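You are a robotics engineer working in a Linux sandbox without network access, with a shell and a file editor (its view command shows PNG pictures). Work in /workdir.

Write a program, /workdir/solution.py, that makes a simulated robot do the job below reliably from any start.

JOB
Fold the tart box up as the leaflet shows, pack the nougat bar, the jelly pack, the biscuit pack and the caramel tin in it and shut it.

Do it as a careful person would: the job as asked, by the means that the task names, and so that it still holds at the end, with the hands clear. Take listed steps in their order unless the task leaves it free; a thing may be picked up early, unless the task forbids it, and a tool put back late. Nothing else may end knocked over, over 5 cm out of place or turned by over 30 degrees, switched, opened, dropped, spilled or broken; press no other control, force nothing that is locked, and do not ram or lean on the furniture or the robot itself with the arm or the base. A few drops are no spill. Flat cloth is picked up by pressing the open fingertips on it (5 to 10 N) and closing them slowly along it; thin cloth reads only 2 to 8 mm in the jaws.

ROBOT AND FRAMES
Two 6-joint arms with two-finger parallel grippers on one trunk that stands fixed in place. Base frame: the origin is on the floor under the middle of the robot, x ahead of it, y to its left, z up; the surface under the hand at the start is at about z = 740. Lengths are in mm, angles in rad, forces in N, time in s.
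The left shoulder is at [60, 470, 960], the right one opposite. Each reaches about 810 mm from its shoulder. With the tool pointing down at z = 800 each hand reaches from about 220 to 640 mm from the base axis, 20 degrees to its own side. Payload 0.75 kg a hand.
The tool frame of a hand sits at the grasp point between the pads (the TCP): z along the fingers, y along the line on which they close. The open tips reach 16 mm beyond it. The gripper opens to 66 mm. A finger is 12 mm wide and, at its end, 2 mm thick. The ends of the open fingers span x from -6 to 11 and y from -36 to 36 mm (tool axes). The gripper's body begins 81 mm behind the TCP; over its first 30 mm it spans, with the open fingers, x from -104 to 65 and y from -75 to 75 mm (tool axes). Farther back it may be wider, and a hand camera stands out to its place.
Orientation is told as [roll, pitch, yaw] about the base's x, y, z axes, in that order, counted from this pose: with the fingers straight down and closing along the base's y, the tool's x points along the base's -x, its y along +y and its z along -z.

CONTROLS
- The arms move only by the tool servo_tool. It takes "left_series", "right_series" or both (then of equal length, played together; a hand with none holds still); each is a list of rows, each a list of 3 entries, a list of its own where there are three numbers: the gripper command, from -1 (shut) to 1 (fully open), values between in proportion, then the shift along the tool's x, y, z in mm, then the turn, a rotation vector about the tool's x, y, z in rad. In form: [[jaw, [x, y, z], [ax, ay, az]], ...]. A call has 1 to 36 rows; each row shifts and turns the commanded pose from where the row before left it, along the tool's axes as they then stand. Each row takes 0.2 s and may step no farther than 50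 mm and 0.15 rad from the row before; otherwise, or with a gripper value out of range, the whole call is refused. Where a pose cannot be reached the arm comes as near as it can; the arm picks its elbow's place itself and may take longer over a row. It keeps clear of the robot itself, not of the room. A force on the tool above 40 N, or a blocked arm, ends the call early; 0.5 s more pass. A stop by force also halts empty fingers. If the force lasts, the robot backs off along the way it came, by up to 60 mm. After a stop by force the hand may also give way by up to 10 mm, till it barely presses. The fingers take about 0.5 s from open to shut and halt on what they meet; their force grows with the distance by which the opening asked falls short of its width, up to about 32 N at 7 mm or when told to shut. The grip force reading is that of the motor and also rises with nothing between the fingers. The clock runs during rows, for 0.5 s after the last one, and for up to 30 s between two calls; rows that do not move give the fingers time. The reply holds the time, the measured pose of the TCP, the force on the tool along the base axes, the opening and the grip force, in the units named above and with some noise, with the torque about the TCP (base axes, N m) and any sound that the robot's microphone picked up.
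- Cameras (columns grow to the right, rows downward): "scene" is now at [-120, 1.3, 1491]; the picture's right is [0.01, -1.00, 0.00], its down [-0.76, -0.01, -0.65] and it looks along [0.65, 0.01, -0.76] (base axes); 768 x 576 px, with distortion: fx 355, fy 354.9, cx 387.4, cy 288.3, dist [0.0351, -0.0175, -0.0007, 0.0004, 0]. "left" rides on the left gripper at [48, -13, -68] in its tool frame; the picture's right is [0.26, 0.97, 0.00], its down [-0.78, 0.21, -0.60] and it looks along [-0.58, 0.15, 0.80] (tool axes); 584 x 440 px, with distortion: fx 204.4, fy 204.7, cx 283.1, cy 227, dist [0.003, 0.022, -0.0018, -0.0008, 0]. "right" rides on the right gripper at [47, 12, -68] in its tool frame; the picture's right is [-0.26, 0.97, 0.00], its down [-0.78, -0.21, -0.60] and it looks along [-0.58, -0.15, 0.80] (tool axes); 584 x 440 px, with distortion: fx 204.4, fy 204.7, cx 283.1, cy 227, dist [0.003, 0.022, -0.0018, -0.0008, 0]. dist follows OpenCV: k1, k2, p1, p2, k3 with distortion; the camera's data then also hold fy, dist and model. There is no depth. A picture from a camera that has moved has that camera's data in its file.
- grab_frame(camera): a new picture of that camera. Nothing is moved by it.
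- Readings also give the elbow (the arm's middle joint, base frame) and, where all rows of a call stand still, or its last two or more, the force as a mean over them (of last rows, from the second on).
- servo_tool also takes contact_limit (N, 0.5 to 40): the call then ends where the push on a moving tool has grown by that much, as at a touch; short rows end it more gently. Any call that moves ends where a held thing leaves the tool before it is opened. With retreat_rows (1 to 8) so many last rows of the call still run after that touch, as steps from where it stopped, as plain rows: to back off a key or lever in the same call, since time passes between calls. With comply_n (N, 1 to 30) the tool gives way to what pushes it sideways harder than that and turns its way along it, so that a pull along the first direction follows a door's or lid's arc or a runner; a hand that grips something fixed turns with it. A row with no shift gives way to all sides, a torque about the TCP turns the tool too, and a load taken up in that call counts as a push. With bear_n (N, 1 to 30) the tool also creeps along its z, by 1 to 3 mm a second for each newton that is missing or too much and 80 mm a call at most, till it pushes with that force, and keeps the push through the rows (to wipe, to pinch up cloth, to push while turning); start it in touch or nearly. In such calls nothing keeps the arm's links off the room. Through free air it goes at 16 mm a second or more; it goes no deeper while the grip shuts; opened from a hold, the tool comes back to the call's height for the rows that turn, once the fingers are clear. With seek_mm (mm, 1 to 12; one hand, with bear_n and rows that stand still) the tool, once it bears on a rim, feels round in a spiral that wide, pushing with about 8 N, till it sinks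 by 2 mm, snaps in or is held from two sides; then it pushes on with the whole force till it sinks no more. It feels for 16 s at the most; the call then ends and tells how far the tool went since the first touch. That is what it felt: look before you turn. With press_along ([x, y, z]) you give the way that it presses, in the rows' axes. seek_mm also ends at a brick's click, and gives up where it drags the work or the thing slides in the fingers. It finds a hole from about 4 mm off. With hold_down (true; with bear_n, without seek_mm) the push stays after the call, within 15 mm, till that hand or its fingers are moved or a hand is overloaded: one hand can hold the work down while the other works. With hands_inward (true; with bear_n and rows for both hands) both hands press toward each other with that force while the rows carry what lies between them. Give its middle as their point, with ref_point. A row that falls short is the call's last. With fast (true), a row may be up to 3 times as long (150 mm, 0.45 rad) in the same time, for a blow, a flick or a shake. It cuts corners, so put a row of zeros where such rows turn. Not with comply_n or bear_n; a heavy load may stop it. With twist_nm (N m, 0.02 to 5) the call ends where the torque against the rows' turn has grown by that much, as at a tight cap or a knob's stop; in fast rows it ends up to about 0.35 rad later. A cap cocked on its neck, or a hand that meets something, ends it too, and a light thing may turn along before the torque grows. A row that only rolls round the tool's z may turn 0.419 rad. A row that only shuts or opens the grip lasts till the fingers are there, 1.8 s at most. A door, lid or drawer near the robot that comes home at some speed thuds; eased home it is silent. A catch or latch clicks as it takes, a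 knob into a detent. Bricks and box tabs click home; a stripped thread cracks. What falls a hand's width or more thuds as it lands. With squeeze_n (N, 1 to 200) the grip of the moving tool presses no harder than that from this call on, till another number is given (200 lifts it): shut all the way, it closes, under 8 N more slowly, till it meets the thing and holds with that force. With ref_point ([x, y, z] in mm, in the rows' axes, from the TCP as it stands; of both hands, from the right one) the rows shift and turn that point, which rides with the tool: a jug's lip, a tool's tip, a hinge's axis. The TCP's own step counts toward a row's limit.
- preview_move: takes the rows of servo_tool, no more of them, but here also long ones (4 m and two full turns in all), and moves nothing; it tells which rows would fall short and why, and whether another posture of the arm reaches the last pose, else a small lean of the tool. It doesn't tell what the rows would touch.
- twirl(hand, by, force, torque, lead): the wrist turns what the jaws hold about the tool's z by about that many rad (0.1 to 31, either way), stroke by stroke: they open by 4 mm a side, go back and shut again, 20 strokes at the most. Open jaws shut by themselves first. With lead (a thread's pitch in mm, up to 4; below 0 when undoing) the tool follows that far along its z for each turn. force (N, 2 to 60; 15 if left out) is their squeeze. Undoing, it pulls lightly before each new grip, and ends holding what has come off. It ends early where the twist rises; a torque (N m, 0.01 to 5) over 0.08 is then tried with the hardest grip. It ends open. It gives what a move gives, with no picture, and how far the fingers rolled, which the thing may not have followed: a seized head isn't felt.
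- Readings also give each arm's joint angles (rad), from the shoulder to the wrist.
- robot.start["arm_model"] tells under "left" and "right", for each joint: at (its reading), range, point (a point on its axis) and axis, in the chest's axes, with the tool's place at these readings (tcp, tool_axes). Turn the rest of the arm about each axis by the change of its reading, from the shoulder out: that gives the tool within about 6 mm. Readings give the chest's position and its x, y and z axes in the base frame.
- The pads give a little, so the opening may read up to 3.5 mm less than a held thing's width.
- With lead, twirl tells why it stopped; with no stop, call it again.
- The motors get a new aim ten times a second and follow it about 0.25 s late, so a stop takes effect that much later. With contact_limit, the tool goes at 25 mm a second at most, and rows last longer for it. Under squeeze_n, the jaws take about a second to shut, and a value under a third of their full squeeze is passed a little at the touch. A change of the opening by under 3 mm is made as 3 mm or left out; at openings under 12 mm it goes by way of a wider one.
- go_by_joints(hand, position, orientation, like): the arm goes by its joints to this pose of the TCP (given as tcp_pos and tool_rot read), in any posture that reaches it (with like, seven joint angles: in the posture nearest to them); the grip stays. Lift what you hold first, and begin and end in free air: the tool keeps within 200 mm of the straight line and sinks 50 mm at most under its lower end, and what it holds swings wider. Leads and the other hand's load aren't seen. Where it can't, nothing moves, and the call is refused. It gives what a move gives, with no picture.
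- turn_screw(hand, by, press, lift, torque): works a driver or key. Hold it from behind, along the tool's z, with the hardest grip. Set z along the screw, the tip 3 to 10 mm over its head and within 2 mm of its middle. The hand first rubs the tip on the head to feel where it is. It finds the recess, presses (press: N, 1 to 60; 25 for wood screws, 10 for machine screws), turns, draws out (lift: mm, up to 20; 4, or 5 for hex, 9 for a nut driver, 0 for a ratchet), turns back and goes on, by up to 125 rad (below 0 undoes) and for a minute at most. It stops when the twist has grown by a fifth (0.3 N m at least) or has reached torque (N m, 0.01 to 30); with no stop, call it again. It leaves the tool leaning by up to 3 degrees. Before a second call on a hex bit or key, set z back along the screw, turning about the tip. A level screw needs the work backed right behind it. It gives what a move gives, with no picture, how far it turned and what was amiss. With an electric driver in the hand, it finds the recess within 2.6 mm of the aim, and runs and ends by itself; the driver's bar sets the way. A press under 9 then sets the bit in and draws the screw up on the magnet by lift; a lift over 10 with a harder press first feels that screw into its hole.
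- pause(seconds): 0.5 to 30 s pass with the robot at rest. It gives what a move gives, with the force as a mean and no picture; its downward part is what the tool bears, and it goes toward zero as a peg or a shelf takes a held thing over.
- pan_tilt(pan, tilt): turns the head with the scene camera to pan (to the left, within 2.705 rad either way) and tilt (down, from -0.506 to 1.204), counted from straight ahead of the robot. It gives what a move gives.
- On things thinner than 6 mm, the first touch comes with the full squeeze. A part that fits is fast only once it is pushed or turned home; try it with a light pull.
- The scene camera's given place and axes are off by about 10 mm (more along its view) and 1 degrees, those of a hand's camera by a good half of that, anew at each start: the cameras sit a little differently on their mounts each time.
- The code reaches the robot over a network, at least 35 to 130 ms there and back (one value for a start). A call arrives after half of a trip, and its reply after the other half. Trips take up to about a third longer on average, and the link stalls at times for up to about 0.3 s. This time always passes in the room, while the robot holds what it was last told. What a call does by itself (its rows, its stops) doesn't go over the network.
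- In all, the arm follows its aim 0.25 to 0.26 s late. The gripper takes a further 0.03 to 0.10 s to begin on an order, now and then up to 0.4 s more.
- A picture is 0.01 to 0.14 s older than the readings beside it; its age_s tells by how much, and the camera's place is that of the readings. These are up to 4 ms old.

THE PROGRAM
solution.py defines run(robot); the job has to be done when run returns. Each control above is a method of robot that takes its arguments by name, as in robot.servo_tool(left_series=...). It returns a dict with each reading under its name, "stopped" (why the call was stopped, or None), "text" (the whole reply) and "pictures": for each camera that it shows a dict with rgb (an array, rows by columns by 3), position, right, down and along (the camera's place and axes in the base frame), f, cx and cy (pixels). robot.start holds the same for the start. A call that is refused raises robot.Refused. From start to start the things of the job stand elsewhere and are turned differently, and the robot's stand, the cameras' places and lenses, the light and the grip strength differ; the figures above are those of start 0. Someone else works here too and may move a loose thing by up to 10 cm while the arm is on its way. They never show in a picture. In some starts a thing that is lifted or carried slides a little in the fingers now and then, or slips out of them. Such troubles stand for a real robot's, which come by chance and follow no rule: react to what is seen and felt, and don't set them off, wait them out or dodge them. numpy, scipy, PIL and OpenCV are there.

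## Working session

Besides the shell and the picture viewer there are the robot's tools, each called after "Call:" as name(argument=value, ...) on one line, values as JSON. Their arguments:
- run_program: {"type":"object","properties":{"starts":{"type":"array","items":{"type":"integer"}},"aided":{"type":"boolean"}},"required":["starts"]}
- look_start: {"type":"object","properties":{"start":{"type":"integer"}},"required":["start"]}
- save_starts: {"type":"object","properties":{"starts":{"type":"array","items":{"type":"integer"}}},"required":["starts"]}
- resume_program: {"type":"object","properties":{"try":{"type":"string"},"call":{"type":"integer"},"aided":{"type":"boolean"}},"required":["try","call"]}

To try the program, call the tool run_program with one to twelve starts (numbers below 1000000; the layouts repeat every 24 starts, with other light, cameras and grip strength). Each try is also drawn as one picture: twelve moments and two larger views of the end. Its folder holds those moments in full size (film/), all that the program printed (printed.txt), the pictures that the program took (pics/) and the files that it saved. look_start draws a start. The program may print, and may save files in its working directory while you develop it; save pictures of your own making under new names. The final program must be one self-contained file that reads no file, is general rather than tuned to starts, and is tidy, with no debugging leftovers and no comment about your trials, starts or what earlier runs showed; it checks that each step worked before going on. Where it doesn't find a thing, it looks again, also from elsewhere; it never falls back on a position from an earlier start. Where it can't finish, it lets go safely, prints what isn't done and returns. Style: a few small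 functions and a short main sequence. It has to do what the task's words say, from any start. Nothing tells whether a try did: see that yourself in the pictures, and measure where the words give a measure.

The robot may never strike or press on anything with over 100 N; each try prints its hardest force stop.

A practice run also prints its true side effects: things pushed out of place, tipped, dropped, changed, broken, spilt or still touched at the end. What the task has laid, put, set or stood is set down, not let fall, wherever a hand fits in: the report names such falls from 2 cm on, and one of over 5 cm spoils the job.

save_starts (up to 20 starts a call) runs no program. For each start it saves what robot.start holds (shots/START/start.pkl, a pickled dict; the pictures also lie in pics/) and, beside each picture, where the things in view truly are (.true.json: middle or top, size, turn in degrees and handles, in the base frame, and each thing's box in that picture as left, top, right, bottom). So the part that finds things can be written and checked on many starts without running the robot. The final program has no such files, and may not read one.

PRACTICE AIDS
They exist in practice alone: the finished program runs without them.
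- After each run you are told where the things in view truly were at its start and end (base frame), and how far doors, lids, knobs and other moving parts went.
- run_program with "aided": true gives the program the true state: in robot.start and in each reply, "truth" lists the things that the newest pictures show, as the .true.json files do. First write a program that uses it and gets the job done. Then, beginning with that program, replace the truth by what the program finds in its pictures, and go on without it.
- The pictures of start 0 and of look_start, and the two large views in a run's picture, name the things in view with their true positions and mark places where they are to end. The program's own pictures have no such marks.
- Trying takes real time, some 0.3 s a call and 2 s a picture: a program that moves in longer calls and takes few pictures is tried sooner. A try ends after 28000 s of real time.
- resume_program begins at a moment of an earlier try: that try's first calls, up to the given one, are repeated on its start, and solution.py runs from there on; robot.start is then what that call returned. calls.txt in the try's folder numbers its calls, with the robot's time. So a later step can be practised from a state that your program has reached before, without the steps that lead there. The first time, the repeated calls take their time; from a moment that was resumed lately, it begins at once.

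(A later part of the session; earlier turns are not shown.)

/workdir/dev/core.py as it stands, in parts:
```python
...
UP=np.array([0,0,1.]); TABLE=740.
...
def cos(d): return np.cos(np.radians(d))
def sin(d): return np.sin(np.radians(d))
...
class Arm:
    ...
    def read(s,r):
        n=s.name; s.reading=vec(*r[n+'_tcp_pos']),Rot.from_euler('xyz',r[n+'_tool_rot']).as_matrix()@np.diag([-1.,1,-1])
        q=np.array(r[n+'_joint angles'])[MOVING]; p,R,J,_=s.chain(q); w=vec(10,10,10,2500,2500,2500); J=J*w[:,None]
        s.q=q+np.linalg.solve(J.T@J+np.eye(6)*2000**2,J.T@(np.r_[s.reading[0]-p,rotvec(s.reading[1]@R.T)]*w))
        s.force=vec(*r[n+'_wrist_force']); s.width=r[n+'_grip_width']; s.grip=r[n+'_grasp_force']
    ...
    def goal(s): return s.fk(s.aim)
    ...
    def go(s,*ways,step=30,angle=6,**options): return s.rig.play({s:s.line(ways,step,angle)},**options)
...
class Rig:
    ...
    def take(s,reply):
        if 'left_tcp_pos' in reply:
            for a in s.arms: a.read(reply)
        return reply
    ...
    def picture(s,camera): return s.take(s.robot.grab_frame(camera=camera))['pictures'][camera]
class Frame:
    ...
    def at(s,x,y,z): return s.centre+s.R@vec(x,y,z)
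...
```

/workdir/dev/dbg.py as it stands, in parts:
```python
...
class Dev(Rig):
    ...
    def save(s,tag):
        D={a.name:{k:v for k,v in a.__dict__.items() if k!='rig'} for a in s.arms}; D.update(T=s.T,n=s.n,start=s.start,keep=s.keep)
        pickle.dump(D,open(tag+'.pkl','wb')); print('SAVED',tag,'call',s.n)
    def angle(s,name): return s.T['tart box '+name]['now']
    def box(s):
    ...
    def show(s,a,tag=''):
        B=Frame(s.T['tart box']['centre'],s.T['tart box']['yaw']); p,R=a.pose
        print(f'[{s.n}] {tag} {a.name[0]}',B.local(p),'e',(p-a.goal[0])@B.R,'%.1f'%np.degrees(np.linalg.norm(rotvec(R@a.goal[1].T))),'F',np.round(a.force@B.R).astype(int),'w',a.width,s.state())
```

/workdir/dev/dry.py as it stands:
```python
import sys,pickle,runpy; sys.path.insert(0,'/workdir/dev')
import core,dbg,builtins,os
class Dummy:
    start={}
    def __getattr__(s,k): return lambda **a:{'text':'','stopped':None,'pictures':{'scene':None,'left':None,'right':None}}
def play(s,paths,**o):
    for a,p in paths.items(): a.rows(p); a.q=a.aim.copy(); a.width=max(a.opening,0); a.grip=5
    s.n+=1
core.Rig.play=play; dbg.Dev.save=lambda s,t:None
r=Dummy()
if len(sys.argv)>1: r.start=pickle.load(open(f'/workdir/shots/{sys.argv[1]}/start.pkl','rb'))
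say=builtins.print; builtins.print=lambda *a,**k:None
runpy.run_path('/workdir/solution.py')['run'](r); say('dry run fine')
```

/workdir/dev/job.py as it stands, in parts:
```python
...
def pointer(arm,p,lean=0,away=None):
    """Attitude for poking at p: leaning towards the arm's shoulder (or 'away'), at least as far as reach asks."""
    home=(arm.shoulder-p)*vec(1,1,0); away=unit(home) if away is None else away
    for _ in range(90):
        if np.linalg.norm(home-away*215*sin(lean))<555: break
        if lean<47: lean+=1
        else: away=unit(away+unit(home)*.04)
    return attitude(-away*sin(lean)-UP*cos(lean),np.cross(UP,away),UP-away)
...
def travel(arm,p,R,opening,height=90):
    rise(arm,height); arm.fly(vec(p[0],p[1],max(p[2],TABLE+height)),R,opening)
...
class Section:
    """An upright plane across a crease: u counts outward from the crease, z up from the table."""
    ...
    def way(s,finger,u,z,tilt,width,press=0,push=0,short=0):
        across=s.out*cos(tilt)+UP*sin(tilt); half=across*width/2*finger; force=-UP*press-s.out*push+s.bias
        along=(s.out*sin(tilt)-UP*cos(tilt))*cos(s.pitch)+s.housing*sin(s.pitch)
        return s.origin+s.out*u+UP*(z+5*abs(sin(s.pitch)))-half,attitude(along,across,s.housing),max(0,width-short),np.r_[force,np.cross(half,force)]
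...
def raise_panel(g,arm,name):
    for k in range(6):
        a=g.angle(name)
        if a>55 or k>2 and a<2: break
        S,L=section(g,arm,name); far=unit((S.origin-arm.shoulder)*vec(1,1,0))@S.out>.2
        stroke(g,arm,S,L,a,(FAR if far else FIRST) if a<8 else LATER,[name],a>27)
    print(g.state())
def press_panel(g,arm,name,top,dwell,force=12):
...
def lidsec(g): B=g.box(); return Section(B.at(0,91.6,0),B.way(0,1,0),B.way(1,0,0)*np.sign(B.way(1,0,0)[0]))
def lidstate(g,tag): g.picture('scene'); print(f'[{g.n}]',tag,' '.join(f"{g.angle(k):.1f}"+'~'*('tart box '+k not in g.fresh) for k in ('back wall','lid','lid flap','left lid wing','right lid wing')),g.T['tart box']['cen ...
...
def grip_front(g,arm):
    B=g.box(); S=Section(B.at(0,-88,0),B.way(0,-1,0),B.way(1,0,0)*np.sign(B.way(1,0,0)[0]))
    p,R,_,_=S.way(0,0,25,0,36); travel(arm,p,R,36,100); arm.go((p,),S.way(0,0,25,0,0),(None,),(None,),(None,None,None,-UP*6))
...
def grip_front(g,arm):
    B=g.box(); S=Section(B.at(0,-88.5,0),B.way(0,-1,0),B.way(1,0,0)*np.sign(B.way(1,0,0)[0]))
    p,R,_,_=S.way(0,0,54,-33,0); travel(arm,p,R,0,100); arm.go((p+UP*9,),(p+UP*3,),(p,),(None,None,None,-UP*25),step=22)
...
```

Call:
resume_program(try="071_start21", call=267, aided=true)

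```text
start 21: the program ran to its end; ended at 684 s after 39 calls; force stops 0; side effects: tart box roll is still touched; tart box lid is still touched; picture: runs/075_start21/film.png
truly, at the start (base frame, mm): tart box middle [459.0, 6.0, 741.0], turned -170.0 degrees; nougat bar middle [436.0, 375.0, 749.0], turned -77.0 degrees; tart box inside top [459.0, 4.0, 743.0], turned -170.0 degrees; jelly pack middle [598.0, 345.0, 749.0], turned -168.0 degrees; biscuit pack middle [491.0, -494.0, 749.0], turned -168.0 degrees; caramel tin middle [323.0, -387.0, 749.0], turned 152.0 degrees; tart box right back ear middle [368.0, -128.0, 741.0], turned to 0.0 degrees (shut 90.0, open 0.0); tart box right front ear middle [328.0, 102.0, 741.0], turned to -0.0 degrees (shut 90.0, open 0.0); tart box right side middle [348.0, -13.0, 741.0], turned to 0.0 degrees (shut 90.0, open 0.0); tart box wall top middle [434.0, 150.0, 741.0], turned to -0.0 degrees (shut 90.0, open 0.0); tart box inner wall middle [429.0, 178.0, 741.0], turned to 0.0 degrees (shut 90.0, open 0.0); tart box front wall middle [439.0, 121.0, 741.0], turned to -0.0 degrees (shut 90.0, open 0.0); tart box right lid wing middle [398.0, -241.0, 741.0], turned to 0.0 degrees (shut 90.0, open 0.0); tart box back wall middle [479.0, -110.0, 741.0], turned to -0.0 degrees (shut 90.0, open 0.0); tart box lid middle [498.0, -220.0, 741.0], turned to 0.0 degrees (shut 90.0, open 0.0); tart box left front ear middle [549.0, 141.0, 741.0], turned to -0.0 degrees (shut 90.0, open 0.0)
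truly, at the end (base frame, mm): tart box middle [433.0, 70.0, 742.0], turned -176.0 degrees; nougat bar middle [436.0, 375.0, 749.0], turned -77.0 degrees; tart box inside top [433.0, 69.0, 743.0], turned -176.0 degrees; jelly pack middle [598.0, 345.0, 749.0], turned -168.0 degrees; biscuit pack middle [491.0, -494.0, 749.0], turned -168.0 degrees; caramel tin middle [323.0, -387.0, 749.0], turned 152.0 degrees; tart box wall top middle [428.0, 159.0, 792.0], turned to 94.8 degrees (shut 90.0, open 0.0); tart box front wall middle [427.0, 162.0, 767.0], turned to 89.5 degrees (shut 90.0, open 0.0); tart box inner wall middle [428.0, 155.0, 767.0], turned to 84.3 degrees (shut 90.0, open 0.0); tart box lid flap middle [429.0, 131.0, 857.0], turned to 99.5 degrees (shut 90.0, open 0.0); tart box lid middle [435.0, 49.0, 835.0], turned to 66.8 degrees (shut 90.0, open 0.0); tart box right lid wing middle [355.0, 57.0, 819.0], turned to 98.8 degrees (shut 90.0, open 0.0); tart box left lid wing middle [511.0, 67.0, 819.0], turned to 103.0 degrees (shut 90.0, open 0.0); tart box left side middle [519.0, 76.0, 767.0], turned to 90.9 degrees (shut 90.0, open 0.0); tart box right side middle [347.0, 65.0, 767.0], turned to 89.8 degrees (shut 90.0, open 0.0); tart box back wall middle [439.0, -24.0, 767.0], turned to 84.0 degrees (shut 90.0, open 0.0)
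truly, parts that move: tart box right back ear turns from 90 (shut) to 0 (open) degrees: 0 at the start, 0 to 90 on the way, 89.2 at the end; tart box right front ear turns from 90 (shut) to 0 (open) degrees: -0 at the start, -0 to -0 on the way, -0 at the end; tart box right side turns from 90 (shut) to 0 (open) degrees: 0 at the start, 0 to 89.9 on the way, 89.8 at the end; tart box wall top turns from 90 (shut) to 0 (open) degrees: -0 at the start, -0 to 94.8 on the way, 94.8 at the end; tart box inner wall turns from 90 (shut) to 0 (open) degrees: 0 at the start, 0 to 90.5 on the way, 84.3 at the end; tart box front wall turns from 90 (shut) to 0 (open) degrees: -0 at the start, -0 to 89.8 on the way, 89.5 at the end; tart box right lid wing turns from 90 (shut) to 0 (open) degrees: 0 at the start, 0 to 98.8 on the way, 98.8 at the end; tart box back wall turns from 90 (shut) to 0 (open) degrees: -0 at the start, -1.5 to 90.5 on the way, 84 at the end
  !! 267 ['taken']
[274] top -1.5~ 24.7 60.8 103.2 98.8 [434.0, 69.0, 745.0] 2
[277] release 6.3 7.5 98.6 103.2 98.8 [434.0, 69.0, 743.0] 1
[279] open 6.4 7.5 98.4 103.2 98.8 [434.0, 69.0, 743.0] 1
[281] off 6.4~ 7.5 98.4 103.2 98.8 [434.0, 69.0, 742.0] 1
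[285] upright 80.2 26.0 98.4 103.1 98.8 [434.0, 70.0, 743.0] 1
[287] lid 40 90.5 38.3 98.4 103.1 98.8 [434.0, 70.0, 743.0] 1
[289] lid 56 90.5 53.5 98.4 103.1 98.8 [433.0, 70.0, 742.0] 0
[291] lid 70 90.5 69.7 98.4 103.1 98.8 [433.0, 70.0, 742.0] 0
[293] lid 82 90.5 81.2 98.4~ 103.1 98.8 [433.0, 70.0, 742.0] 0
[295] lid 91 90.5 90.3 98.4~ 103.1 98.8 [433.0, 70.0, 742.0] 0
[298] pressed 90.5 91.9 98.4~ 103.1 98.8 [433.0, 70.0, 741.0] 0
SAVED pressed call 298
[300] back 88 87.5 90.3 98.4~ 103.1 98.8 [433.0, 70.0, 742.0] 0
[302] back 84 87.2 87.4 98.4~ 103.1 98.8 [433.0, 70.0, 742.0] 0
[304] back 78 86.5 81.6 98.4~ 103.1 98.8 [433.0, 70.0, 742.0] 0
[306] back 60 84.0 66.8 99.5 103.0 98.8 [433.0, 70.0, 742.0] 0
```

```bash
cd /workdir; cat >> dev/job.py <<'E'
def lift2(g,arm,top,rel,dwell=4):
    S=lidsec(g); f=g.angle('lid flap')+3
    def grip(a,w,fl,r=24):
        u,z=223.2*cos(a)+r*cos(a+fl),1.5+223.2*sin(a)+r*sin(a+fl); return S.way(0,u,z,a+fl-90,w)
    p,R,_,_=grip(0,30,f); travel(arm,grip(0,30,f,70)[0],R,30); arm.go(grip(0,30,f,70),(p,),grip(0,0,f),(None,),(None,))
    arm.go(*[grip(b,0,f-b*.5) for b in np.linspace(0,top,8)[1:]],step=12); lidstate(g,'top')
    g.take(g.robot.pause(seconds=dwell))
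    arm.go(*[grip(b,0,f-b*.5*(b-rel)/(top-rel)) for b in np.linspace(top,rel,5)[1:]],step=12)
    arm.go(grip(rel,50,f),(None,),(None,),grip(rel,50,f,80)); lidstate(g,'off')
def lower_lid(g,H):
    B=g.box(); out=B.way(0,1,0)
    def spot(u,z,f=0): p=B.at(0,91.6+u,z); return p,pointer(H,p,40,out),0,-UP*f
    def wall(a): return spot(205*cos(a)+3*sin(a),1.5+205*sin(a))
    def lid(a,f=0,r=120): return spot(r*cos(90+a)+5*sin(90+a),52.4+r*sin(90+a)-5*cos(90+a),f)
    travel(H,*spot(250,14)[:3],110); H.go(spot(250,14),spot(205,14))
    H.go(*[wall(a) for a in range(10,91,10)],lid(6,r=150),lid(14,r=150)); lidstate(g,'upright')
    H.go(*[lid(a) for a in range(22,63,8)],step=15); lidstate(g,'low'); g.take(g.robot.pause(seconds=5))
    H.go(*[lid(a) for a in range(54,13,-8)],spot(40,120),step=15); lidstate(g,'free')
def tuck(g,F,H):
    B=g.box(); out=B.way(0,1,0); S=Section(B.at(0,96,0),-out,B.way(1,0,0)*np.sign(B.way(1,0,0)[0]))
    p=B.at(0,101,42); H.go((p+out*25,pointer(H,p,40,out)),(p,),step=15); lidstate(g,'backed')
    def jaws(d,back,tilt,w,press=0): s=173.2-back; return S.way(-1,s*cos(d)-1.5*sin(d),52.3+s*sin(d)+1.5*cos(d),d+tilt,w,press)
    p=F.goal[0]; F.go((None,None,None,UP*0),(p+UP*15-out*15,),(p+UP*40-out*50,),(p+UP*170-out*50,)); lidstate(g,'F away')
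    F.go(jaws(62,20,-55,66),jaws(54,20,-48,66),jaws(46,20,-40,66),jaws(36,20,-35,66),jaws(26,20,-35,66),step=15); lidstate(g,'on')
    F.go(jaws(25,28,-38,52),jaws(24,35,-40,37),(None,),step=5); lidstate(g,'folded'); print(F.width,F.grip)
    for d in (18,13,8): F.go(jaws(d,35,-40,37),step=6); lidstate(g,f'down {d}')
    F.go(jaws(8,35,-35,60),jaws(4,35,-32,66),jaws(0,35,-30,66),jaws(-1,35,-30,66,5),step=6); lidstate(g,'shut'); g.take(g.robot.pause(seconds=8))
    F.go(jaws(0,35,-30,66),(F.goal[0]+UP*60-out*20,),step=10); lidstate(g,'F off'); H.go((H.goal[0]+out*40+UP*40,)); lidstate(g,'H off'); g.take(g.robot.pause(seconds=20)); lidstate(g,'later')
E
cat > solution.py <<'E'
import sys; sys.path.insert(0,'/workdir/dev')
from job import *
def run(robot):
    g=Dev(robot,resume=('069','flap')); F,H=g.left,g.right; B=g.box()
    for n in ('right lid wing','left lid wing'): raise_panel(g,H,n); press_panel(g,H,n,160,10)
    g.picture('scene'); grip_front(g,F); lift2(g,H,50,13); lower_lid(g,H); g.save('ajar'); tuck(g,F,H)
E
python3 dev/dry.py
```

```text
dry run fine
```

Call:
resume_program(try="069_start21", call=199, aided=true)

```text
start 21: the program ran to its end; ended at 714 s after 109 calls; force stops 0; side effects: none; picture: runs/076_start21/film.png
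truly, at the start (base frame, mm): tart box middle [459.0, 6.0, 741.0], turned -170.0 degrees; nougat bar middle [436.0, 375.0, 749.0], turned -77.0 degrees; tart box inside top [459.0, 4.0, 743.0], turned -170.0 degrees; jelly pack middle [598.0, 345.0, 749.0], turned -168.0 degrees; biscuit pack middle [491.0, -494.0, 749.0], turned -168.0 degrees; caramel tin middle [323.0, -387.0, 749.0], turned 152.0 degrees; tart box right back ear middle [368.0, -128.0, 741.0], turned to 0.0 degrees (shut 90.0, open 0.0); tart box right front ear middle [328.0, 102.0, 741.0], turned to -0.0 degrees (shut 90.0, open 0.0); tart box right side middle [348.0, -13.0, 741.0], turned to 0.0 degrees (shut 90.0, open 0.0); tart box wall top middle [434.0, 150.0, 741.0], turned to -0.0 degrees (shut 90.0, open 0.0); tart box inner wall middle [429.0, 178.0, 741.0], turned to 0.0 degrees (shut 90.0, open 0.0); tart box front wall middle [439.0, 121.0, 741.0], turned to -0.0 degrees (shut 90.0, open 0.0); tart box right lid wing middle [398.0, -241.0, 741.0], turned to 0.0 degrees (shut 90.0, open 0.0); tart box back wall middle [479.0, -110.0, 741.0], turned to -0.0 degrees (shut 90.0, open 0.0); tart box lid middle [498.0, -220.0, 741.0], turned to 0.0 degrees (shut 90.0, open 0.0); tart box left front ear middle [549.0, 141.0, 741.0], turned to -0.0 degrees (shut 90.0, open 0.0)
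truly, at the end (base frame, mm): tart box middle [426.0, 120.0, 742.0], turned -177.0 degrees; nougat bar middle [436.0, 375.0, 749.0], turned -77.0 degrees; tart box inside top [426.0, 118.0, 743.0], turned -177.0 degrees; jelly pack middle [598.0, 345.0, 749.0], turned -168.0 degrees; biscuit pack middle [491.0, -494.0, 749.0], turned -168.0 degrees; caramel tin middle [323.0, -387.0, 749.0], turned 152.0 degrees; tart box lid middle [433.0, -22.0, 864.0], turned to 32.7 degrees (shut 90.0, open 0.0); tart box wall top middle [421.0, 208.0, 792.0], turned to 95.0 degrees (shut 90.0, open 0.0); tart box inner wall middle [422.0, 205.0, 767.0], turned to 84.2 degrees (shut 90.0, open 0.0); tart box front wall middle [421.0, 212.0, 767.0], turned to 89.5 degrees (shut 90.0, open 0.0); tart box left lid wing middle [509.0, 0.0, 871.0], turned to 103.0 degrees (shut 90.0, open 0.0); tart box right lid wing middle [353.0, -7.0, 871.0], turned to 98.1 degrees (shut 90.0, open 0.0); tart box back wall middle [431.0, 11.0, 760.0], turned to 46.8 degrees (shut 90.0, open 0.0); tart box left side middle [512.0, 124.0, 767.0], turned to 90.8 degrees (shut 90.0, open 0.0); tart box lid flap middle [432.0, -19.0, 958.0], turned to 73.7 degrees (shut 90.0, open 0.0); tart box right side middle [339.0, 116.0, 767.0], turned to 89.8 degrees (shut 90.0, open 0.0)
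truly, parts that move: tart box right back ear turns from 90 (shut) to 0 (open) degrees: 0 at the start, 0 to 90 on the way, 87.1 at the end; tart box right front ear turns from 90 (shut) to 0 (open) degrees: -0 at the start, -0 to -0 on the way, -0 at the end; tart box right side turns from 90 (shut) to 0 (open) degrees: 0 at the start, 0 to 89.9 on the way, 89.8 at the end; tart box wall top turns from 90 (shut) to 0 (open) degrees: -0 at the start, -0 to 95 on the way, 95 at the end; tart box inner wall turns from 90 (shut) to 0 (open) degrees: 0 at the start, 0 to 90.5 on the way, 84.2 at the end; tart box front wall turns from 90 (shut) to 0 (open) degrees: -0 at the start, -0 to 89.5 on the way, 89.5 at the end; tart box right lid wing turns from 90 (shut) to 0 (open) degrees: 0 at the start, 0 to 164.4 on the way, 98.1 at the end; tart box back wall turns from 90 (shut) to 0 (open) degrees: -0 at the start, -0.5 to 90.5 on the way, 46.8 at the end
[208] p0 0 w54 g3 d12 | 1:4 w54 g9 d12 b0 | 9:14 w53 g15 d12 b0 | 20:28 w52 g11 d13 b-0 | 36:48 w49 g7 d11 b-0 -> 19
[213] p0 19 w55 g8 d16 | 20:52 w50 g5 d16 b0 | 45:94 w36 g4 d15 b0 -> 47
[219] p0 47 w43 g0 d16 | 20:97 w20 g1 d14 b0 | 45:143 w5 g6 d12 b0 | shut:133 w2 g27 d8 -> 74
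box 433,68,741 -175 t0 fw=89 iw=90 lbe=87 lfe~90 ls=91 lf=73 rbe=84 rfe~90 rlw=74 rs=90 wt~89
[229] right lid wing [142.5, 162.7] box 433,68,741 -175 t0 fw=89 iw=90 lbe=87 lfe~90 ls=91 lf~73 rbe=84 rfe~90 rlw=98 rs=90 wt=89
[236] p4.0 0 w60 g9 d18 | 1:6 w60 g8 d18 b0 | 9:17 w59 g16 d18 b0 | 20:8 w46 g0 d14 b0 -> 8
[243] p3.0 8 w59 g8 d18 | 1:14 w58 g9 d18 b0 | 9:24 w52 g9 d13 b0 | 20:34 w44 g9 d10 b0 | 36:48 w39 g9 d8 b0 -> 19
[248] p0 19 w55 g4 d17 | 20:51 w41 g5 d11 b1 | 45:81 w36 g7 d13 b1 -> 42
[254] p0 42 w54 g2 d26 | 20:91 w32 g0 d22 b0 | 45:148 w6 g12 d18 b-0 | shut:135 w2 g33 d4 -> 75
box 435,69,741 -177 t0 fw=89 iw=90 lbe=87 lfe~90 llw=75 ls=91 lf=73 rbe=84 rfe~90 rlw~98 rs=90 wt~89
[264] left lid wing [135.7, 172.0] box 434,69,741 -178 t0 fw=89 iw=90 lbe=87 lfe~90 llw=103 ls=91 lf~73 rbe=84 rfe~90 rlw~98 rs=90 wt=89
[272] top -0.5~ 14.6 50.1 103.2 98.2 [434.0, 69.0, 743.0] 1
[276] off -0.5~ -0.7 73.3 103.2 98.2 [433.0, 69.0, 742.0] 0
[280] upright 90.5 12.7 73.3 103.1~ 98.1 [433.0, 70.0, 743.0] 1
[282] low 90.5 60.5 73.3 103.1~ 98.1 [433.0, 70.0, 742.0] 0
[285] free 52.5 35.2 73.3 103.1 98.1 [433.0, 70.0, 742.0] 0
SAVED ajar call 285
[287] backed 86.5 34.5 73.3~ 103.1~ 98.1 [433.0, 70.0, 741.0] 0
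[289] F away 58.4 33.6 73.4 103.1~ 98.1 [431.0, 96.0, 741.0] 0
[291] on 57.7 34.5 73.4~ 103.1~ 98.1 [431.0, 97.0, 741.0] 0
[293] folded 57.6 34.5 73.4~ 103.1~ 98.1 [431.0, 97.0, 741.0] 0
36.9 0.1
[295] down 18 57.6 34.6 73.4~ 103.1~ 98.1 [431.0, 97.0, 741.0] 0
[297] down 13 57.6 34.6 73.4~ 103.1~ 98.1 [431.0, 97.0, 741.0] 0
[299] down 8 57.6 34.6 73.4~ 103.1~ 98.1 [431.0, 97.0, 741.0] 0
[301] shut 57.4 34.8 73.4~ 103.1~ 98.1 [431.0, 97.0, 742.0] 0
[304] F off 51.3 34.2 73.4~ 103.0 98.1 [426.0, 120.0, 742.0] 0
[306] H off 46.8 32.7 73.7 103.0 98.1 [426.0, 120.0, 742.0] 0
[308] later 46.8 32.7 73.7 103.0 98.1 [426.0, 120.0, 742.0] 0
```

```bash
cd /workdir; cat >> dev/job.py <<'E'
def lower_lid(g,H,again=False):
    S=lidsec(g)
    def wall(a): return S.way(-1,205*cos(a)+3*sin(a),1.5+205*sin(a),-38,0)
    def lid(a,r,w=0,t=-38): return S.way(-1,r*cos(90+a)+(1.5+2*(w==0))*sin(90+a),52.4+r*sin(90+a)-1.5*cos(90+a),t,w)
    if again: H.go(S.way(-1,70,170,-38,0),lid(0,140))
    else:
        travel(H,*S.way(-1,250,14,-38,0)[:3],110); H.go(S.way(-1,250,14,-38,0),S.way(-1,205,14,-38,0)); H.go(*[wall(a) for a in range(10,91,10)])
    H.go(lid(6,150),lid(14,145),*[lid(a,150-a*.7) for a in range(22,63,8)],step=15); lidstate(g,'low')
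    H.go(lid(62,80,30,-40),lid(62,60,66,-43),lid(62,40,66,-43),lid(62,40,52,-43),step=8); lidstate(g,'straddle')
def tuck(g,F,H):
    B=g.box(); out=B.way(0,1,0); S=Section(B.at(0,93,0),-out,B.way(1,0,0)*np.sign(B.way(1,0,0)[0]))
    def jaws(d,back,tilt,w,press=0): s=173.2-back; return S.way(-1,s*cos(d)-1.5*sin(d),52.3+s*sin(d)+1.5*cos(d),d+tilt,w,press)
    p=F.goal[0]; F.go((None,None,None,UP*0),(p+UP*10-out*15,),(p+UP*30-out*45,),(p+UP*105-out*45,)); lidstate(g,'F away')
    F.go(jaws(37,10,-55,66),jaws(33,20,-45,66),jaws(26,20,-40,66),step=12); lidstate(g,'on')
    F.go(jaws(25,28,-40,52),jaws(24,35,-42,37),(None,),step=5); lidstate(g,'folded'); print(F.width,F.grip)
    for d in (18,13,8): F.go(jaws(d,35,-42,37),step=6); lidstate(g,f'down {d}')
    F.go(jaws(8,35,-35,60),jaws(4,35,-32,66),jaws(0,35,-30,66),jaws(-1,35,-30,66,5),step=6); lidstate(g,'shut'); g.take(g.robot.pause(seconds=8))
    F.go(jaws(0,35,-30,66),(F.goal[0]+UP*60-out*20,),step=10); lidstate(g,'F off'); H.go((H.goal[0]+out*40+UP*40,None,66)); lidstate(g,'H off'); g.take(g.robot.pause(seconds=20)); lidstate(g,'later')
E
cat > solution.py <<'E'
import sys; sys.path.insert(0,'/workdir/dev')
from job import *
def run(robot):
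    g=Dev(robot,resume=('076','ajar')); F,H=g.left,g.right; B=g.box()
    lower_lid(g,H,True); tuck(g,F,H)
E
python3 dev/dry.py
```

```text
dry run fine
```

Call:
resume_program(try="076_start21", call=285, aided=true)

```text
start 21: the program ran to its end; ended at 714 s after 26 calls; force stops 1, the hardest at 40 N; side effects: tart box lid is still touched; picture: runs/077_start21/film.png
truly, at the start (base frame, mm): tart box middle [459.0, 6.0, 741.0], turned -170.0 degrees; nougat bar middle [436.0, 375.0, 749.0], turned -77.0 degrees; tart box inside top [459.0, 4.0, 743.0], turned -170.0 degrees; jelly pack middle [598.0, 345.0, 749.0], turned -168.0 degrees; biscuit pack middle [491.0, -494.0, 749.0], turned -168.0 degrees; caramel tin middle [323.0, -387.0, 749.0], turned 152.0 degrees; tart box right back ear middle [368.0, -128.0, 741.0], turned to 0.0 degrees (shut 90.0, open 0.0); tart box right front ear middle [328.0, 102.0, 741.0], turned to -0.0 degrees (shut 90.0, open 0.0); tart box right side middle [348.0, -13.0, 741.0], turned to 0.0 degrees (shut 90.0, open 0.0); tart box wall top middle [434.0, 150.0, 741.0], turned to -0.0 degrees (shut 90.0, open 0.0); tart box inner wall middle [429.0, 178.0, 741.0], turned to 0.0 degrees (shut 90.0, open 0.0); tart box front wall middle [439.0, 121.0, 741.0], turned to -0.0 degrees (shut 90.0, open 0.0); tart box right lid wing middle [398.0, -241.0, 741.0], turned to 0.0 degrees (shut 90.0, open 0.0); tart box back wall middle [479.0, -110.0, 741.0], turned to -0.0 degrees (shut 90.0, open 0.0); tart box lid middle [498.0, -220.0, 741.0], turned to 0.0 degrees (shut 90.0, open 0.0); tart box left front ear middle [549.0, 141.0, 741.0], turned to -0.0 degrees (shut 90.0, open 0.0)
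truly, at the end (base frame, mm): tart box middle [435.0, 93.0, 741.0], turned -178.0 degrees; nougat bar middle [436.0, 375.0, 749.0], turned -77.0 degrees; tart box inside top [436.0, 91.0, 743.0], turned -178.0 degrees; jelly pack middle [598.0, 345.0, 749.0], turned -168.0 degrees; biscuit pack middle [491.0, -494.0, 749.0], turned -168.0 degrees; caramel tin middle [323.0, -387.0, 749.0], turned 152.0 degrees; tart box lid middle [440.0, -22.0, 869.0], turned to 40.9 degrees (shut 90.0, open 0.0); tart box right lid wing middle [360.0, -4.0, 871.0], turned to 98.0 degrees (shut 90.0, open 0.0); tart box wall top middle [432.0, 181.0, 792.0], turned to 94.0 degrees (shut 90.0, open 0.0); tart box back wall middle [439.0, -14.0, 762.0], turned to 53.8 degrees (shut 90.0, open 0.0); tart box left back ear middle [496.0, 6.0, 767.0], turned to 88.0 degrees (shut 90.0, open 0.0); tart box lid flap middle [439.0, 4.0, 965.0], turned to 57.3 degrees (shut 90.0, open 0.0); tart box right back ear middle [381.0, 1.0, 767.0], turned to 87.3 degrees (shut 90.0, open 0.0); tart box inner wall middle [432.0, 178.0, 767.0], turned to 85.2 degrees (shut 90.0, open 0.0); tart box front wall middle [432.0, 185.0, 767.0], turned to 89.5 degrees (shut 90.0, open 0.0); tart box left side middle [522.0, 96.0, 767.0], turned to 90.8 degrees (shut 90.0, open 0.0)
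truly, parts that move: tart box right back ear turns from 90 (shut) to 0 (open) degrees: 0 at the start, 0 to 89.3 on the way, 87.3 at the end; tart box right front ear turns from 90 (shut) to 0 (open) degrees: -0 at the start, -0 to -0 on the way, -0 at the end; tart box right side turns from 90 (shut) to 0 (open) degrees: 0 at the start, 0 to 89.9 on the way, 89.8 at the end; tart box wall top turns from 90 (shut) to 0 (open) degrees: -0 at the start, -0 to 94 on the way, 94 at the end; tart box inner wall turns from 90 (shut) to 0 (open) degrees: 0 at the start, 0 to 90.5 on the way, 85.2 at the end; tart box front wall turns from 90 (shut) to 0 (open) degrees: -0 at the start, -0 to 90.6 on the way, 89.5 at the end; tart box right lid wing turns from 90 (shut) to 0 (open) degrees: 0 at the start, 0 to 164.4 on the way, 98 at the end; tart box back wall turns from 90 (shut) to 0 (open) degrees: -0 at the start, -0.5 to 90.5 on the way, 53.8 at the end
  !! 285 ['taken']
[288] low 90.4 60.7 73.3 103.0~ 98.1 [433.0, 70.0, 742.0] 0
[290] straddle 85.2 50.4 73.7 103.0~ 98.1 [433.0, 70.0, 742.0] 0
[292] F away 84.8 50.9 73.7 103.0~ 98.1 [433.0, 71.0, 741.0] 0
[294] on 81.3 57.7 120.8 103.0~ 98.1 [434.0, 72.0, 741.0] 0
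[296] folded 79.6 57.9 126.6 103.0~ 98.0 [436.0, 71.0, 741.0] 0
35.9 0.0
[298] down 18 79.8 57.3 121.9 103.0~ 98.0 [435.0, 72.0, 741.0] 0
[300] down 13 80.2 55.8 112.7 103.0~ 98.0 [435.0, 72.0, 741.0] 0
[302] down 8 80.2 55.6 90.9 103.0~ 98.0 [435.0, 72.0, 741.0] 0
[304] shut 76.6 52.0 90.4 103.0~ 98.0 [435.0, 83.0, 741.0] 0
  !! 305 ['stopped (left hand): the force on the tool passed its limit at 40 N (the readings are from after the stop); the commanded pose is now the measured one']
[307] F off 75.6 50.6 45.7 103.0~ 98.0 [436.0, 86.0, 741.0] 0
[309] H off 54.4 41.1 57.3 103.0~ 98.0 [435.0, 93.0, 741.0] 0
[311] later 53.8 40.9 57.3 103.0~ 98.0 [435.0, 93.0, 741.0] 0
```

```bash
cd /workdir; python3 - <<'E'
s=open('dev/job.py').read()
i=s.rindex('def lower_lid'); t=s[i:]
t=t.replace("def lid(a,r,w=0,t=-38): return S.way(-1,r*cos(90+a)+(1.5+2*(w==0))*sin(90+a),52.4+r*sin(90+a)-1.5*cos(90+a),t,w)","def lid(a,r,w=0,t=-38): return S.way(-1,r*cos(90+a)+(1.5+2*(w==0))*sin(90+a),52.4+r*sin(90+a)-1.5*cos(90+a),t,w,300/r*sin(a),300/r*cos(a))")
t=t.replace("H.go(lid(62,80,30,-40),lid(62,60,66,-43),lid(62,40,66,-43),lid(62,40,52,-43),step=8); lidstate(g,'straddle')","g.show(H)\n    H.go(lid(62,85,40,-38),lid(63,65,66,-37),lid(64,50,66,-37),step=8); lidstate(g,'open'); g.show(H); H.go(lid(64,50,61,-37),(None,)); lidstate(g,'straddle'); g.show(H)")
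t=t.replace("(p+UP*105-out*45,)); lidstate(g,'F away')","(p+UP*135-out*45,)); lidstate(g,'F away')").replace("F.go(jaws(37,10,-55,66),","F.go(jaws(45,10,-55,66),jaws(39,15,-50,66),")
open('dev/job.py','w').write(s[:i]+t)
E
python3 dev/dry.py
```

```text
dry run fine
```

Call:
resume_program(try="076_start21", call=285, aided=true)

```text
start 21: the program crashed; ended at 690 s after 20 calls; force stops 1, the hardest at 54 N; side effects: tart box lid is still touched; picture: runs/078_start21/film.png
truly, at the start (base frame, mm): tart box middle [459.0, 6.0, 741.0], turned -170.0 degrees; nougat bar middle [436.0, 375.0, 749.0], turned -77.0 degrees; tart box inside top [459.0, 4.0, 743.0], turned -170.0 degrees; jelly pack middle [598.0, 345.0, 749.0], turned -168.0 degrees; biscuit pack middle [491.0, -494.0, 749.0], turned -168.0 degrees; caramel tin middle [323.0, -387.0, 749.0], turned 152.0 degrees; tart box right back ear middle [368.0, -128.0, 741.0], turned to 0.0 degrees (shut 90.0, open 0.0); tart box right front ear middle [328.0, 102.0, 741.0], turned to -0.0 degrees (shut 90.0, open 0.0); tart box right side middle [348.0, -13.0, 741.0], turned to 0.0 degrees (shut 90.0, open 0.0); tart box wall top middle [434.0, 150.0, 741.0], turned to -0.0 degrees (shut 90.0, open 0.0); tart box inner wall middle [429.0, 178.0, 741.0], turned to 0.0 degrees (shut 90.0, open 0.0); tart box front wall middle [439.0, 121.0, 741.0], turned to -0.0 degrees (shut 90.0, open 0.0); tart box right lid wing middle [398.0, -241.0, 741.0], turned to 0.0 degrees (shut 90.0, open 0.0); tart box back wall middle [479.0, -110.0, 741.0], turned to -0.0 degrees (shut 90.0, open 0.0); tart box lid middle [498.0, -220.0, 741.0], turned to 0.0 degrees (shut 90.0, open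 0.0); tart box left front ear middle [549.0, 141.0, 741.0], turned to -0.0 degrees (shut 90.0, open 0.0)
truly, at the end (base frame, mm): tart box middle [433.0, 71.0, 741.0], turned -178.0 degrees; nougat bar middle [436.0, 375.0, 749.0], turned -77.0 degrees; tart box inside top [433.0, 70.0, 743.0], turned -178.0 degrees; jelly pack middle [598.0, 345.0, 749.0], turned -168.0 degrees; biscuit pack middle [491.0, -494.0, 749.0], turned -168.0 degrees; caramel tin middle [323.0, -387.0, 749.0], turned 152.0 degrees; tart box lid flap middle [429.0, 168.0, 803.0], turned to -33.2 degrees (shut 90.0, open 0.0); tart box wall top middle [429.0, 160.0, 792.0], turned to 95.0 degrees (shut 90.0, open 0.0); tart box back wall middle [437.0, -21.0, 767.0], turned to 87.5 degrees (shut 90.0, open 0.0); tart box front wall middle [429.0, 163.0, 767.0], turned to 89.3 degrees (shut 90.0, open 0.0); tart box lid middle [433.0, 64.0, 792.0], turned to 92.9 degrees (shut 90.0, open 0.0); tart box left back ear middle [494.0, -15.0, 767.0], turned to 89.5 degrees (shut 90.0, open 0.0); tart box right back ear middle [379.0, -20.0, 767.0], turned to 89.4 degrees (shut 90.0, open 0.0); tart box left lid wing middle [511.0, 71.0, 772.0], turned to 102.1 degrees (shut 90.0, open 0.0); tart box right lid wing middle [353.0, 64.0, 772.0], turned to 97.1 degrees (shut 90.0, open 0.0); tart box left side middle [519.0, 75.0, 767.0], turned to 90.8 degrees (shut 90.0, open 0.0)
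truly, parts that move: tart box right back ear turns from 90 (shut) to 0 (open) degrees: 0 at the start, 0 to 89.4 on the way, 89.4 at the end; tart box right front ear turns from 90 (shut) to 0 (open) degrees: -0 at the start, -0 to -0 on the way, -0 at the end; tart box right side turns from 90 (shut) to 0 (open) degrees: 0 at the start, 0 to 89.2 on the way, 89.2 at the end; tart box wall top turns from 90 (shut) to 0 (open) degrees: -0 at the start, -0 to 95 on the way, 95 at the end; tart box inner wall turns from 90 (shut) to 0 (open) degrees: 0 at the start, 0 to 90.1 on the way, 90 at the end; tart box front wall turns from 90 (shut) to 0 (open) degrees: -0 at the start, -0 to 89.4 on the way, 89.3 at the end; tart box right lid wing turns from 90 (shut) to 0 (open) degrees: 0 at the start, 0 to 98.1 on the way, 97.1 at the end; tart box back wall turns from 90 (shut) to 0 (open) degrees: -0 at the start, -0 to 90.5 on the way, 87.5 at the end
 9 2] w 0.0 box 433,70,742 -178 t0 bw=90 fw=89 iw=90 lbe~88 lfe~90 llw=103 ls=91 l=63 lf=73 rbe~87 rfe~90 rlw=98 rs=89 wt=89
[290] open 84.6 69.4 73.8 103.0 98.0 [433.0, 70.0, 741.0] 0
[290]  r [ 1.6 64.6 76.5] e [ 1.6 -9.1 20.7] 1.9 F [-5 -7  9] w 64.5 box 433,70,741 -178 t0 bw=85 fw=89 iw=90 lbe=89 lfe~90 llw=103 ls~91 l=69 lf=74 rbe=89 rfe~90 rlw=98 rs~89 wt=89
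[292] straddle 86.7 71.6 75.8 103.0 98.0 [433.0, 70.0, 741.0] 0
[292]  r [ 1.2 63.9 74.5] e [ 1.2 -7.7 17.2] 1.5 F [12  6 17] w 60.1 box 433,70,741 -178 t0 bw=87 fw=89 iw=90 lbe=90 lfe~90 llw=103 ls~91 l=72 lf=76 rbe=89 rfe~90 rlw=98 rs~89 wt=89
[294] F away 86.7 82.2 70.0 103.0 98.0 [433.0, 70.0, 741.0] 0
[296] on 86.9 82.7 68.5 103.0 98.0 [433.0, 70.0, 741.0] 0
[298] folded 87.0 82.7 68.2 103.0 98.0 [433.0, 70.0, 741.0] 0
36.9 0.1
[300] down 18 87.0 83.8 65.0 103.0 98.0 [433.0, 70.0, 741.0] 0
[302] down 13 87.2 88.1 44.2 102.6 97.6 [433.0, 70.0, 741.0] 0
[304] down 8 87.4 91.5 2.6 102.2 97.2 [433.0, 70.0, 741.0] 0
  !! 305 ['stopped in row 7 (left hand): the force on the tool passed its limit at 54 N (the readings are from after the stop); the commanded pose is now the measured one']
Traceback (most recent call last):
  File "solution.py", line 5, in run
    lower_lid(g,H,True); tuck(g,F,H)
                         ~~~~^^^^^^^
  File "/workdir/dev/job.py", line 305, in tuck
    F.go(jaws(8,35,-35,60),jaws(4,35,-32,66),jaws(0,35,-30,66),jaws(-1,35,-30,66,5),step=6); lidstate(g,'shut'); g.take(g.robot.pause(seconds=8))
    ~~~~^^^^^^^^^^^^^^^^^^^^^^^^^^^^^^^^^^^^^^^^^^^^^^^^^^^^^^^^^^^^^^^^^^^^^^^^^^^^^^^^^^^
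  File "/workdir/dev/core.py", line 102, in go
    def go(s,*ways,step=30,angle=6,**options): return s.rig.play({s:s.line(ways,step,angle)},**options)
                                                      ~~~~~~~~~~^^^^^^^^^^^^^^^^^^^^^^^^^^^^^^^^^^^^^^^
  File "/workdir/dev/core.py", line 120, in play
    if 'left the tool' not in reply['text']: raise Failed(reply['stopped'] or 'a pose was out of reach')
                                             ^^^^^^^^^^^^^^^^^^^^^^^^^^^^^^^^^^^^^^^^^^^^^^^^^^^^^^^^^^^
core.Failed: stopped in row 7 (left hand): the force on the tool passed its limit at 54 N (the readings are from after the stop); the commanded pose is now the measured one
```

```bash
cd /workdir; python3 - <<'E'
s=open('dev/job.py').read()
s=s.replace("H.go(lid(62,85,40,-38),lid(63,65,66,-37),lid(64,50,66,-37),step=8)","H.go(lid(61,90,0,-22),lid(61,75,66,-20),lid(61,48,66,-20),lid(62,48,66,-38),step=8)").replace("H.go(lid(64,50,61,-37),(None,))","H.go(lid(62,48,60,-38),(None,))")
open('dev/job.py','w').write(s)
E
python3 dev/dry.py
```

```text
dry run fine
```

Call:
resume_program(try="076_start21", call=285, aided=true)

```text
start 21: the program ran to its end; ended at 724 s after 28 calls; force stops 0; side effects: tart box lid is still touched; picture: runs/079_start21/film.png
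truly, at the start (base frame, mm): tart box middle [459.0, 6.0, 741.0], turned -170.0 degrees; nougat bar middle [436.0, 375.0, 749.0], turned -77.0 degrees; tart box inside top [459.0, 4.0, 743.0], turned -170.0 degrees; jelly pack middle [598.0, 345.0, 749.0], turned -168.0 degrees; biscuit pack middle [491.0, -494.0, 749.0], turned -168.0 degrees; caramel tin middle [323.0, -387.0, 749.0], turned 152.0 degrees; tart box right back ear middle [368.0, -128.0, 741.0], turned to 0.0 degrees (shut 90.0, open 0.0); tart box right front ear middle [328.0, 102.0, 741.0], turned to -0.0 degrees (shut 90.0, open 0.0); tart box right side middle [348.0, -13.0, 741.0], turned to 0.0 degrees (shut 90.0, open 0.0); tart box wall top middle [434.0, 150.0, 741.0], turned to -0.0 degrees (shut 90.0, open 0.0); tart box inner wall middle [429.0, 178.0, 741.0], turned to 0.0 degrees (shut 90.0, open 0.0); tart box front wall middle [439.0, 121.0, 741.0], turned to -0.0 degrees (shut 90.0, open 0.0); tart box right lid wing middle [398.0, -241.0, 741.0], turned to 0.0 degrees (shut 90.0, open 0.0); tart box back wall middle [479.0, -110.0, 741.0], turned to -0.0 degrees (shut 90.0, open 0.0); tart box lid middle [498.0, -220.0, 741.0], turned to 0.0 degrees (shut 90.0, open 0.0); tart box left front ear middle [549.0, 141.0, 741.0], turned to -0.0 degrees (shut 90.0, open 0.0)
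truly, at the end (base frame, mm): tart box middle [430.0, 101.0, 742.0], turned -178.0 degrees; nougat bar middle [436.0, 375.0, 749.0], turned -77.0 degrees; tart box inside top [430.0, 99.0, 743.0], turned -178.0 degrees; jelly pack middle [598.0, 345.0, 749.0], turned -168.0 degrees; biscuit pack middle [491.0, -494.0, 749.0], turned -168.0 degrees; caramel tin middle [323.0, -387.0, 749.0], turned 152.0 degrees; tart box lid flap middle [428.0, 175.0, 849.0], turned to 73.7 degrees (shut 90.0, open 0.0); tart box wall top middle [427.0, 189.0, 792.0], turned to 95.0 degrees (shut 90.0, open 0.0); tart box inner wall middle [427.0, 185.0, 767.0], turned to 84.2 degrees (shut 90.0, open 0.0); tart box front wall middle [427.0, 192.0, 767.0], turned to 89.5 degrees (shut 90.0, open 0.0); tart box lid middle [431.0, 83.0, 829.0], turned to 70.4 degrees (shut 90.0, open 0.0); tart box back wall middle [434.0, 7.0, 767.0], turned to 84.8 degrees (shut 90.0, open 0.0); tart box left lid wing middle [508.0, 97.0, 812.0], turned to 102.8 degrees (shut 90.0, open 0.0); tart box right back ear middle [376.0, 10.0, 767.0], turned to 89.3 degrees (shut 90.0, open 0.0); tart box right lid wing middle [351.0, 92.0, 812.0], turned to 97.9 degrees (shut 90.0, open 0.0); tart box left back ear middle [491.0, 14.0, 767.0], turned to 89.4 degrees (shut 90.0, open 0.0)
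truly, parts that move: tart box right back ear turns from 90 (shut) to 0 (open) degrees: 0 at the start, 0 to 89.7 on the way, 89.3 at the end; tart box right front ear turns from 90 (shut) to 0 (open) degrees: -0 at the start, -0 to -0 on the way, -0 at the end; tart box right side turns from 90 (shut) to 0 (open) degrees: 0 at the start, 0 to 89.2 on the way, 89.2 at the end; tart box wall top turns from 90 (shut) to 0 (open) degrees: -0 at the start, -0 to 95.5 on the way, 95 at the end; tart box inner wall turns from 90 (shut) to 0 (open) degrees: 0 at the start, 0 to 90.1 on the way, 84.2 at the end; tart box front wall turns from 90 (shut) to 0 (open) degrees: -0 at the start, -0 to 89.5 on the way, 89.5 at the end; tart box right lid wing turns from 90 (shut) to 0 (open) degrees: 0 at the start, 0 to 98.1 on the way, 97.9 at the end; tart box back wall turns from 90 (shut) to 0 (open) degrees: -0 at the start, -0 to 90.5 on the way, 84.8 at the end
  !! 285 ['taken']
[288] low 90.5 63.1 73.3 103.0 98.1 [433.0, 70.0, 742.0] 0
[288]  r [ 2.8 -1.2 99.9] e [ 2.8 -0.3 -3.9] 0.6 F [ 9 10  2] w 0.0 box 433,70,742 -178 t0 bw=90 fw=89 iw=90 lbe~88 lfe~90 llw=103 ls=91 l=63 lf=73 rbe~87 rfe~90 rlw=98 rs=89 wt=89
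[290] open 87.3 69.3 73.3 103.0 98.1 [433.0, 70.0, 741.0] 0
[290]  r [ 5.3 74.4 52.9] e [ 5.3 -1.6 -3.1] 1.0 F [-8 -6 -1] w 66.0 box 433,70,741 -178 t0 bw=87 fw=89 iw=90 lbe=90 lfe~90 llw=103 ls~91 l=69 lf=73 rbe=89 rfe~90 rlw=98 rs~89 wt=89
[292] straddle 89.8 62.7 73.3 103.0 98.1 [433.0, 70.0, 742.0] 0
[292]  r [ 1.8 73.3 56.9] e [ 1.8 -0.2 -0.9] 0.4 F [ 2  2 -2] w 60.1 box 433,70,742 -178 t0 bw=90 fw=90 iw=90 lbe=90 lfe~90 llw=103 ls~91 l=63 lf=73 rbe=90 rfe~90 rlw=98 rs~89 wt=89
[294] F away 90.2 61.0 73.3 103.0 98.1 [434.0, 71.0, 741.0] 0
[296] on 89.9 61.7 73.3 103.0 98.1 [434.0, 72.0, 741.0] 0
[298] folded 89.4 67.7 106.9 103.0 98.1 [435.0, 68.0, 742.0] 0
36.9 1.3
[300] down 18 89.8 72.9 108.4 103.0 98.1 [435.0, 68.0, 741.0] 0
[302] down 13 89.8 77.3 108.5 103.0 98.1 [435.0, 68.0, 742.0] 0
[304] down 8 89.8 82.0 108.5 103.0 98.1 [435.0, 68.0, 742.0] 0
[306] shut 86.7 83.0 103.9 102.9 98.0 [434.0, 72.0, 751.0] 6
[309] F off 84.9 70.9 73.7 102.8 97.9 [430.0, 101.0, 742.0] 0
[311] H off 84.9 71.0 73.7 102.8 97.9 [430.0, 101.0, 742.0] 0
[313] later 84.8 70.4 73.7 102.8 97.9 [430.0, 101.0, 742.0] 0
```

```bash
cd /workdir; python3 - <<'E'
s=open('dev/job.py').read()
i=s.rindex('def tuck'); t=s[i:]
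t=t.replace("F.go(jaws(25,28,-40,52),jaws(24,35,-42,37),(None,),step=5)","F.go(jaws(25,28,-40,52),jaws(24,35,-37,36.5),(None,),step=5)")
t=t.replace("for d in (18,13,8): F.go(jaws(d,35,-42,37),step=6)","for d in (18,13,10.5): F.go(jaws(d,35,-37,36.5),step=6)")
t=t.replace("F.go(jaws(8,35,-35,60),jaws(4,35,-32,66),jaws(0,35,-30,66),jaws(-1,35,-30,66,5),step=6); lidstate(g,'shut')","F.go(jaws(10,35,-25,48),jaws(10,35,-18,66),step=6); lidstate(g,'let go'); F.go(jaws(4,35,-15,66,3),jaws(0,35,-15,66,4),jaws(-1,35,-15,66,7),step=6); lidstate(g,'shut')")
t=t.replace("F.go(jaws(0,35,-30,66),(F.goal[0]+UP*60-out*20,),step=10)","F.go(jaws(0,35,-15,66),(F.goal[0]+UP*60-out*10,),step=10)")
t=t.replace("H.go((H.goal[0]+out*40+UP*40,None,66))","H.go((H.goal[0]+out*10+UP*5,None,66,UP*0),(H.goal[0]+out*50+UP*70,))")
open('dev/job.py','w').write(s[:i]+t)
E
python3 dev/dry.py
```

```text
dry run fine
```

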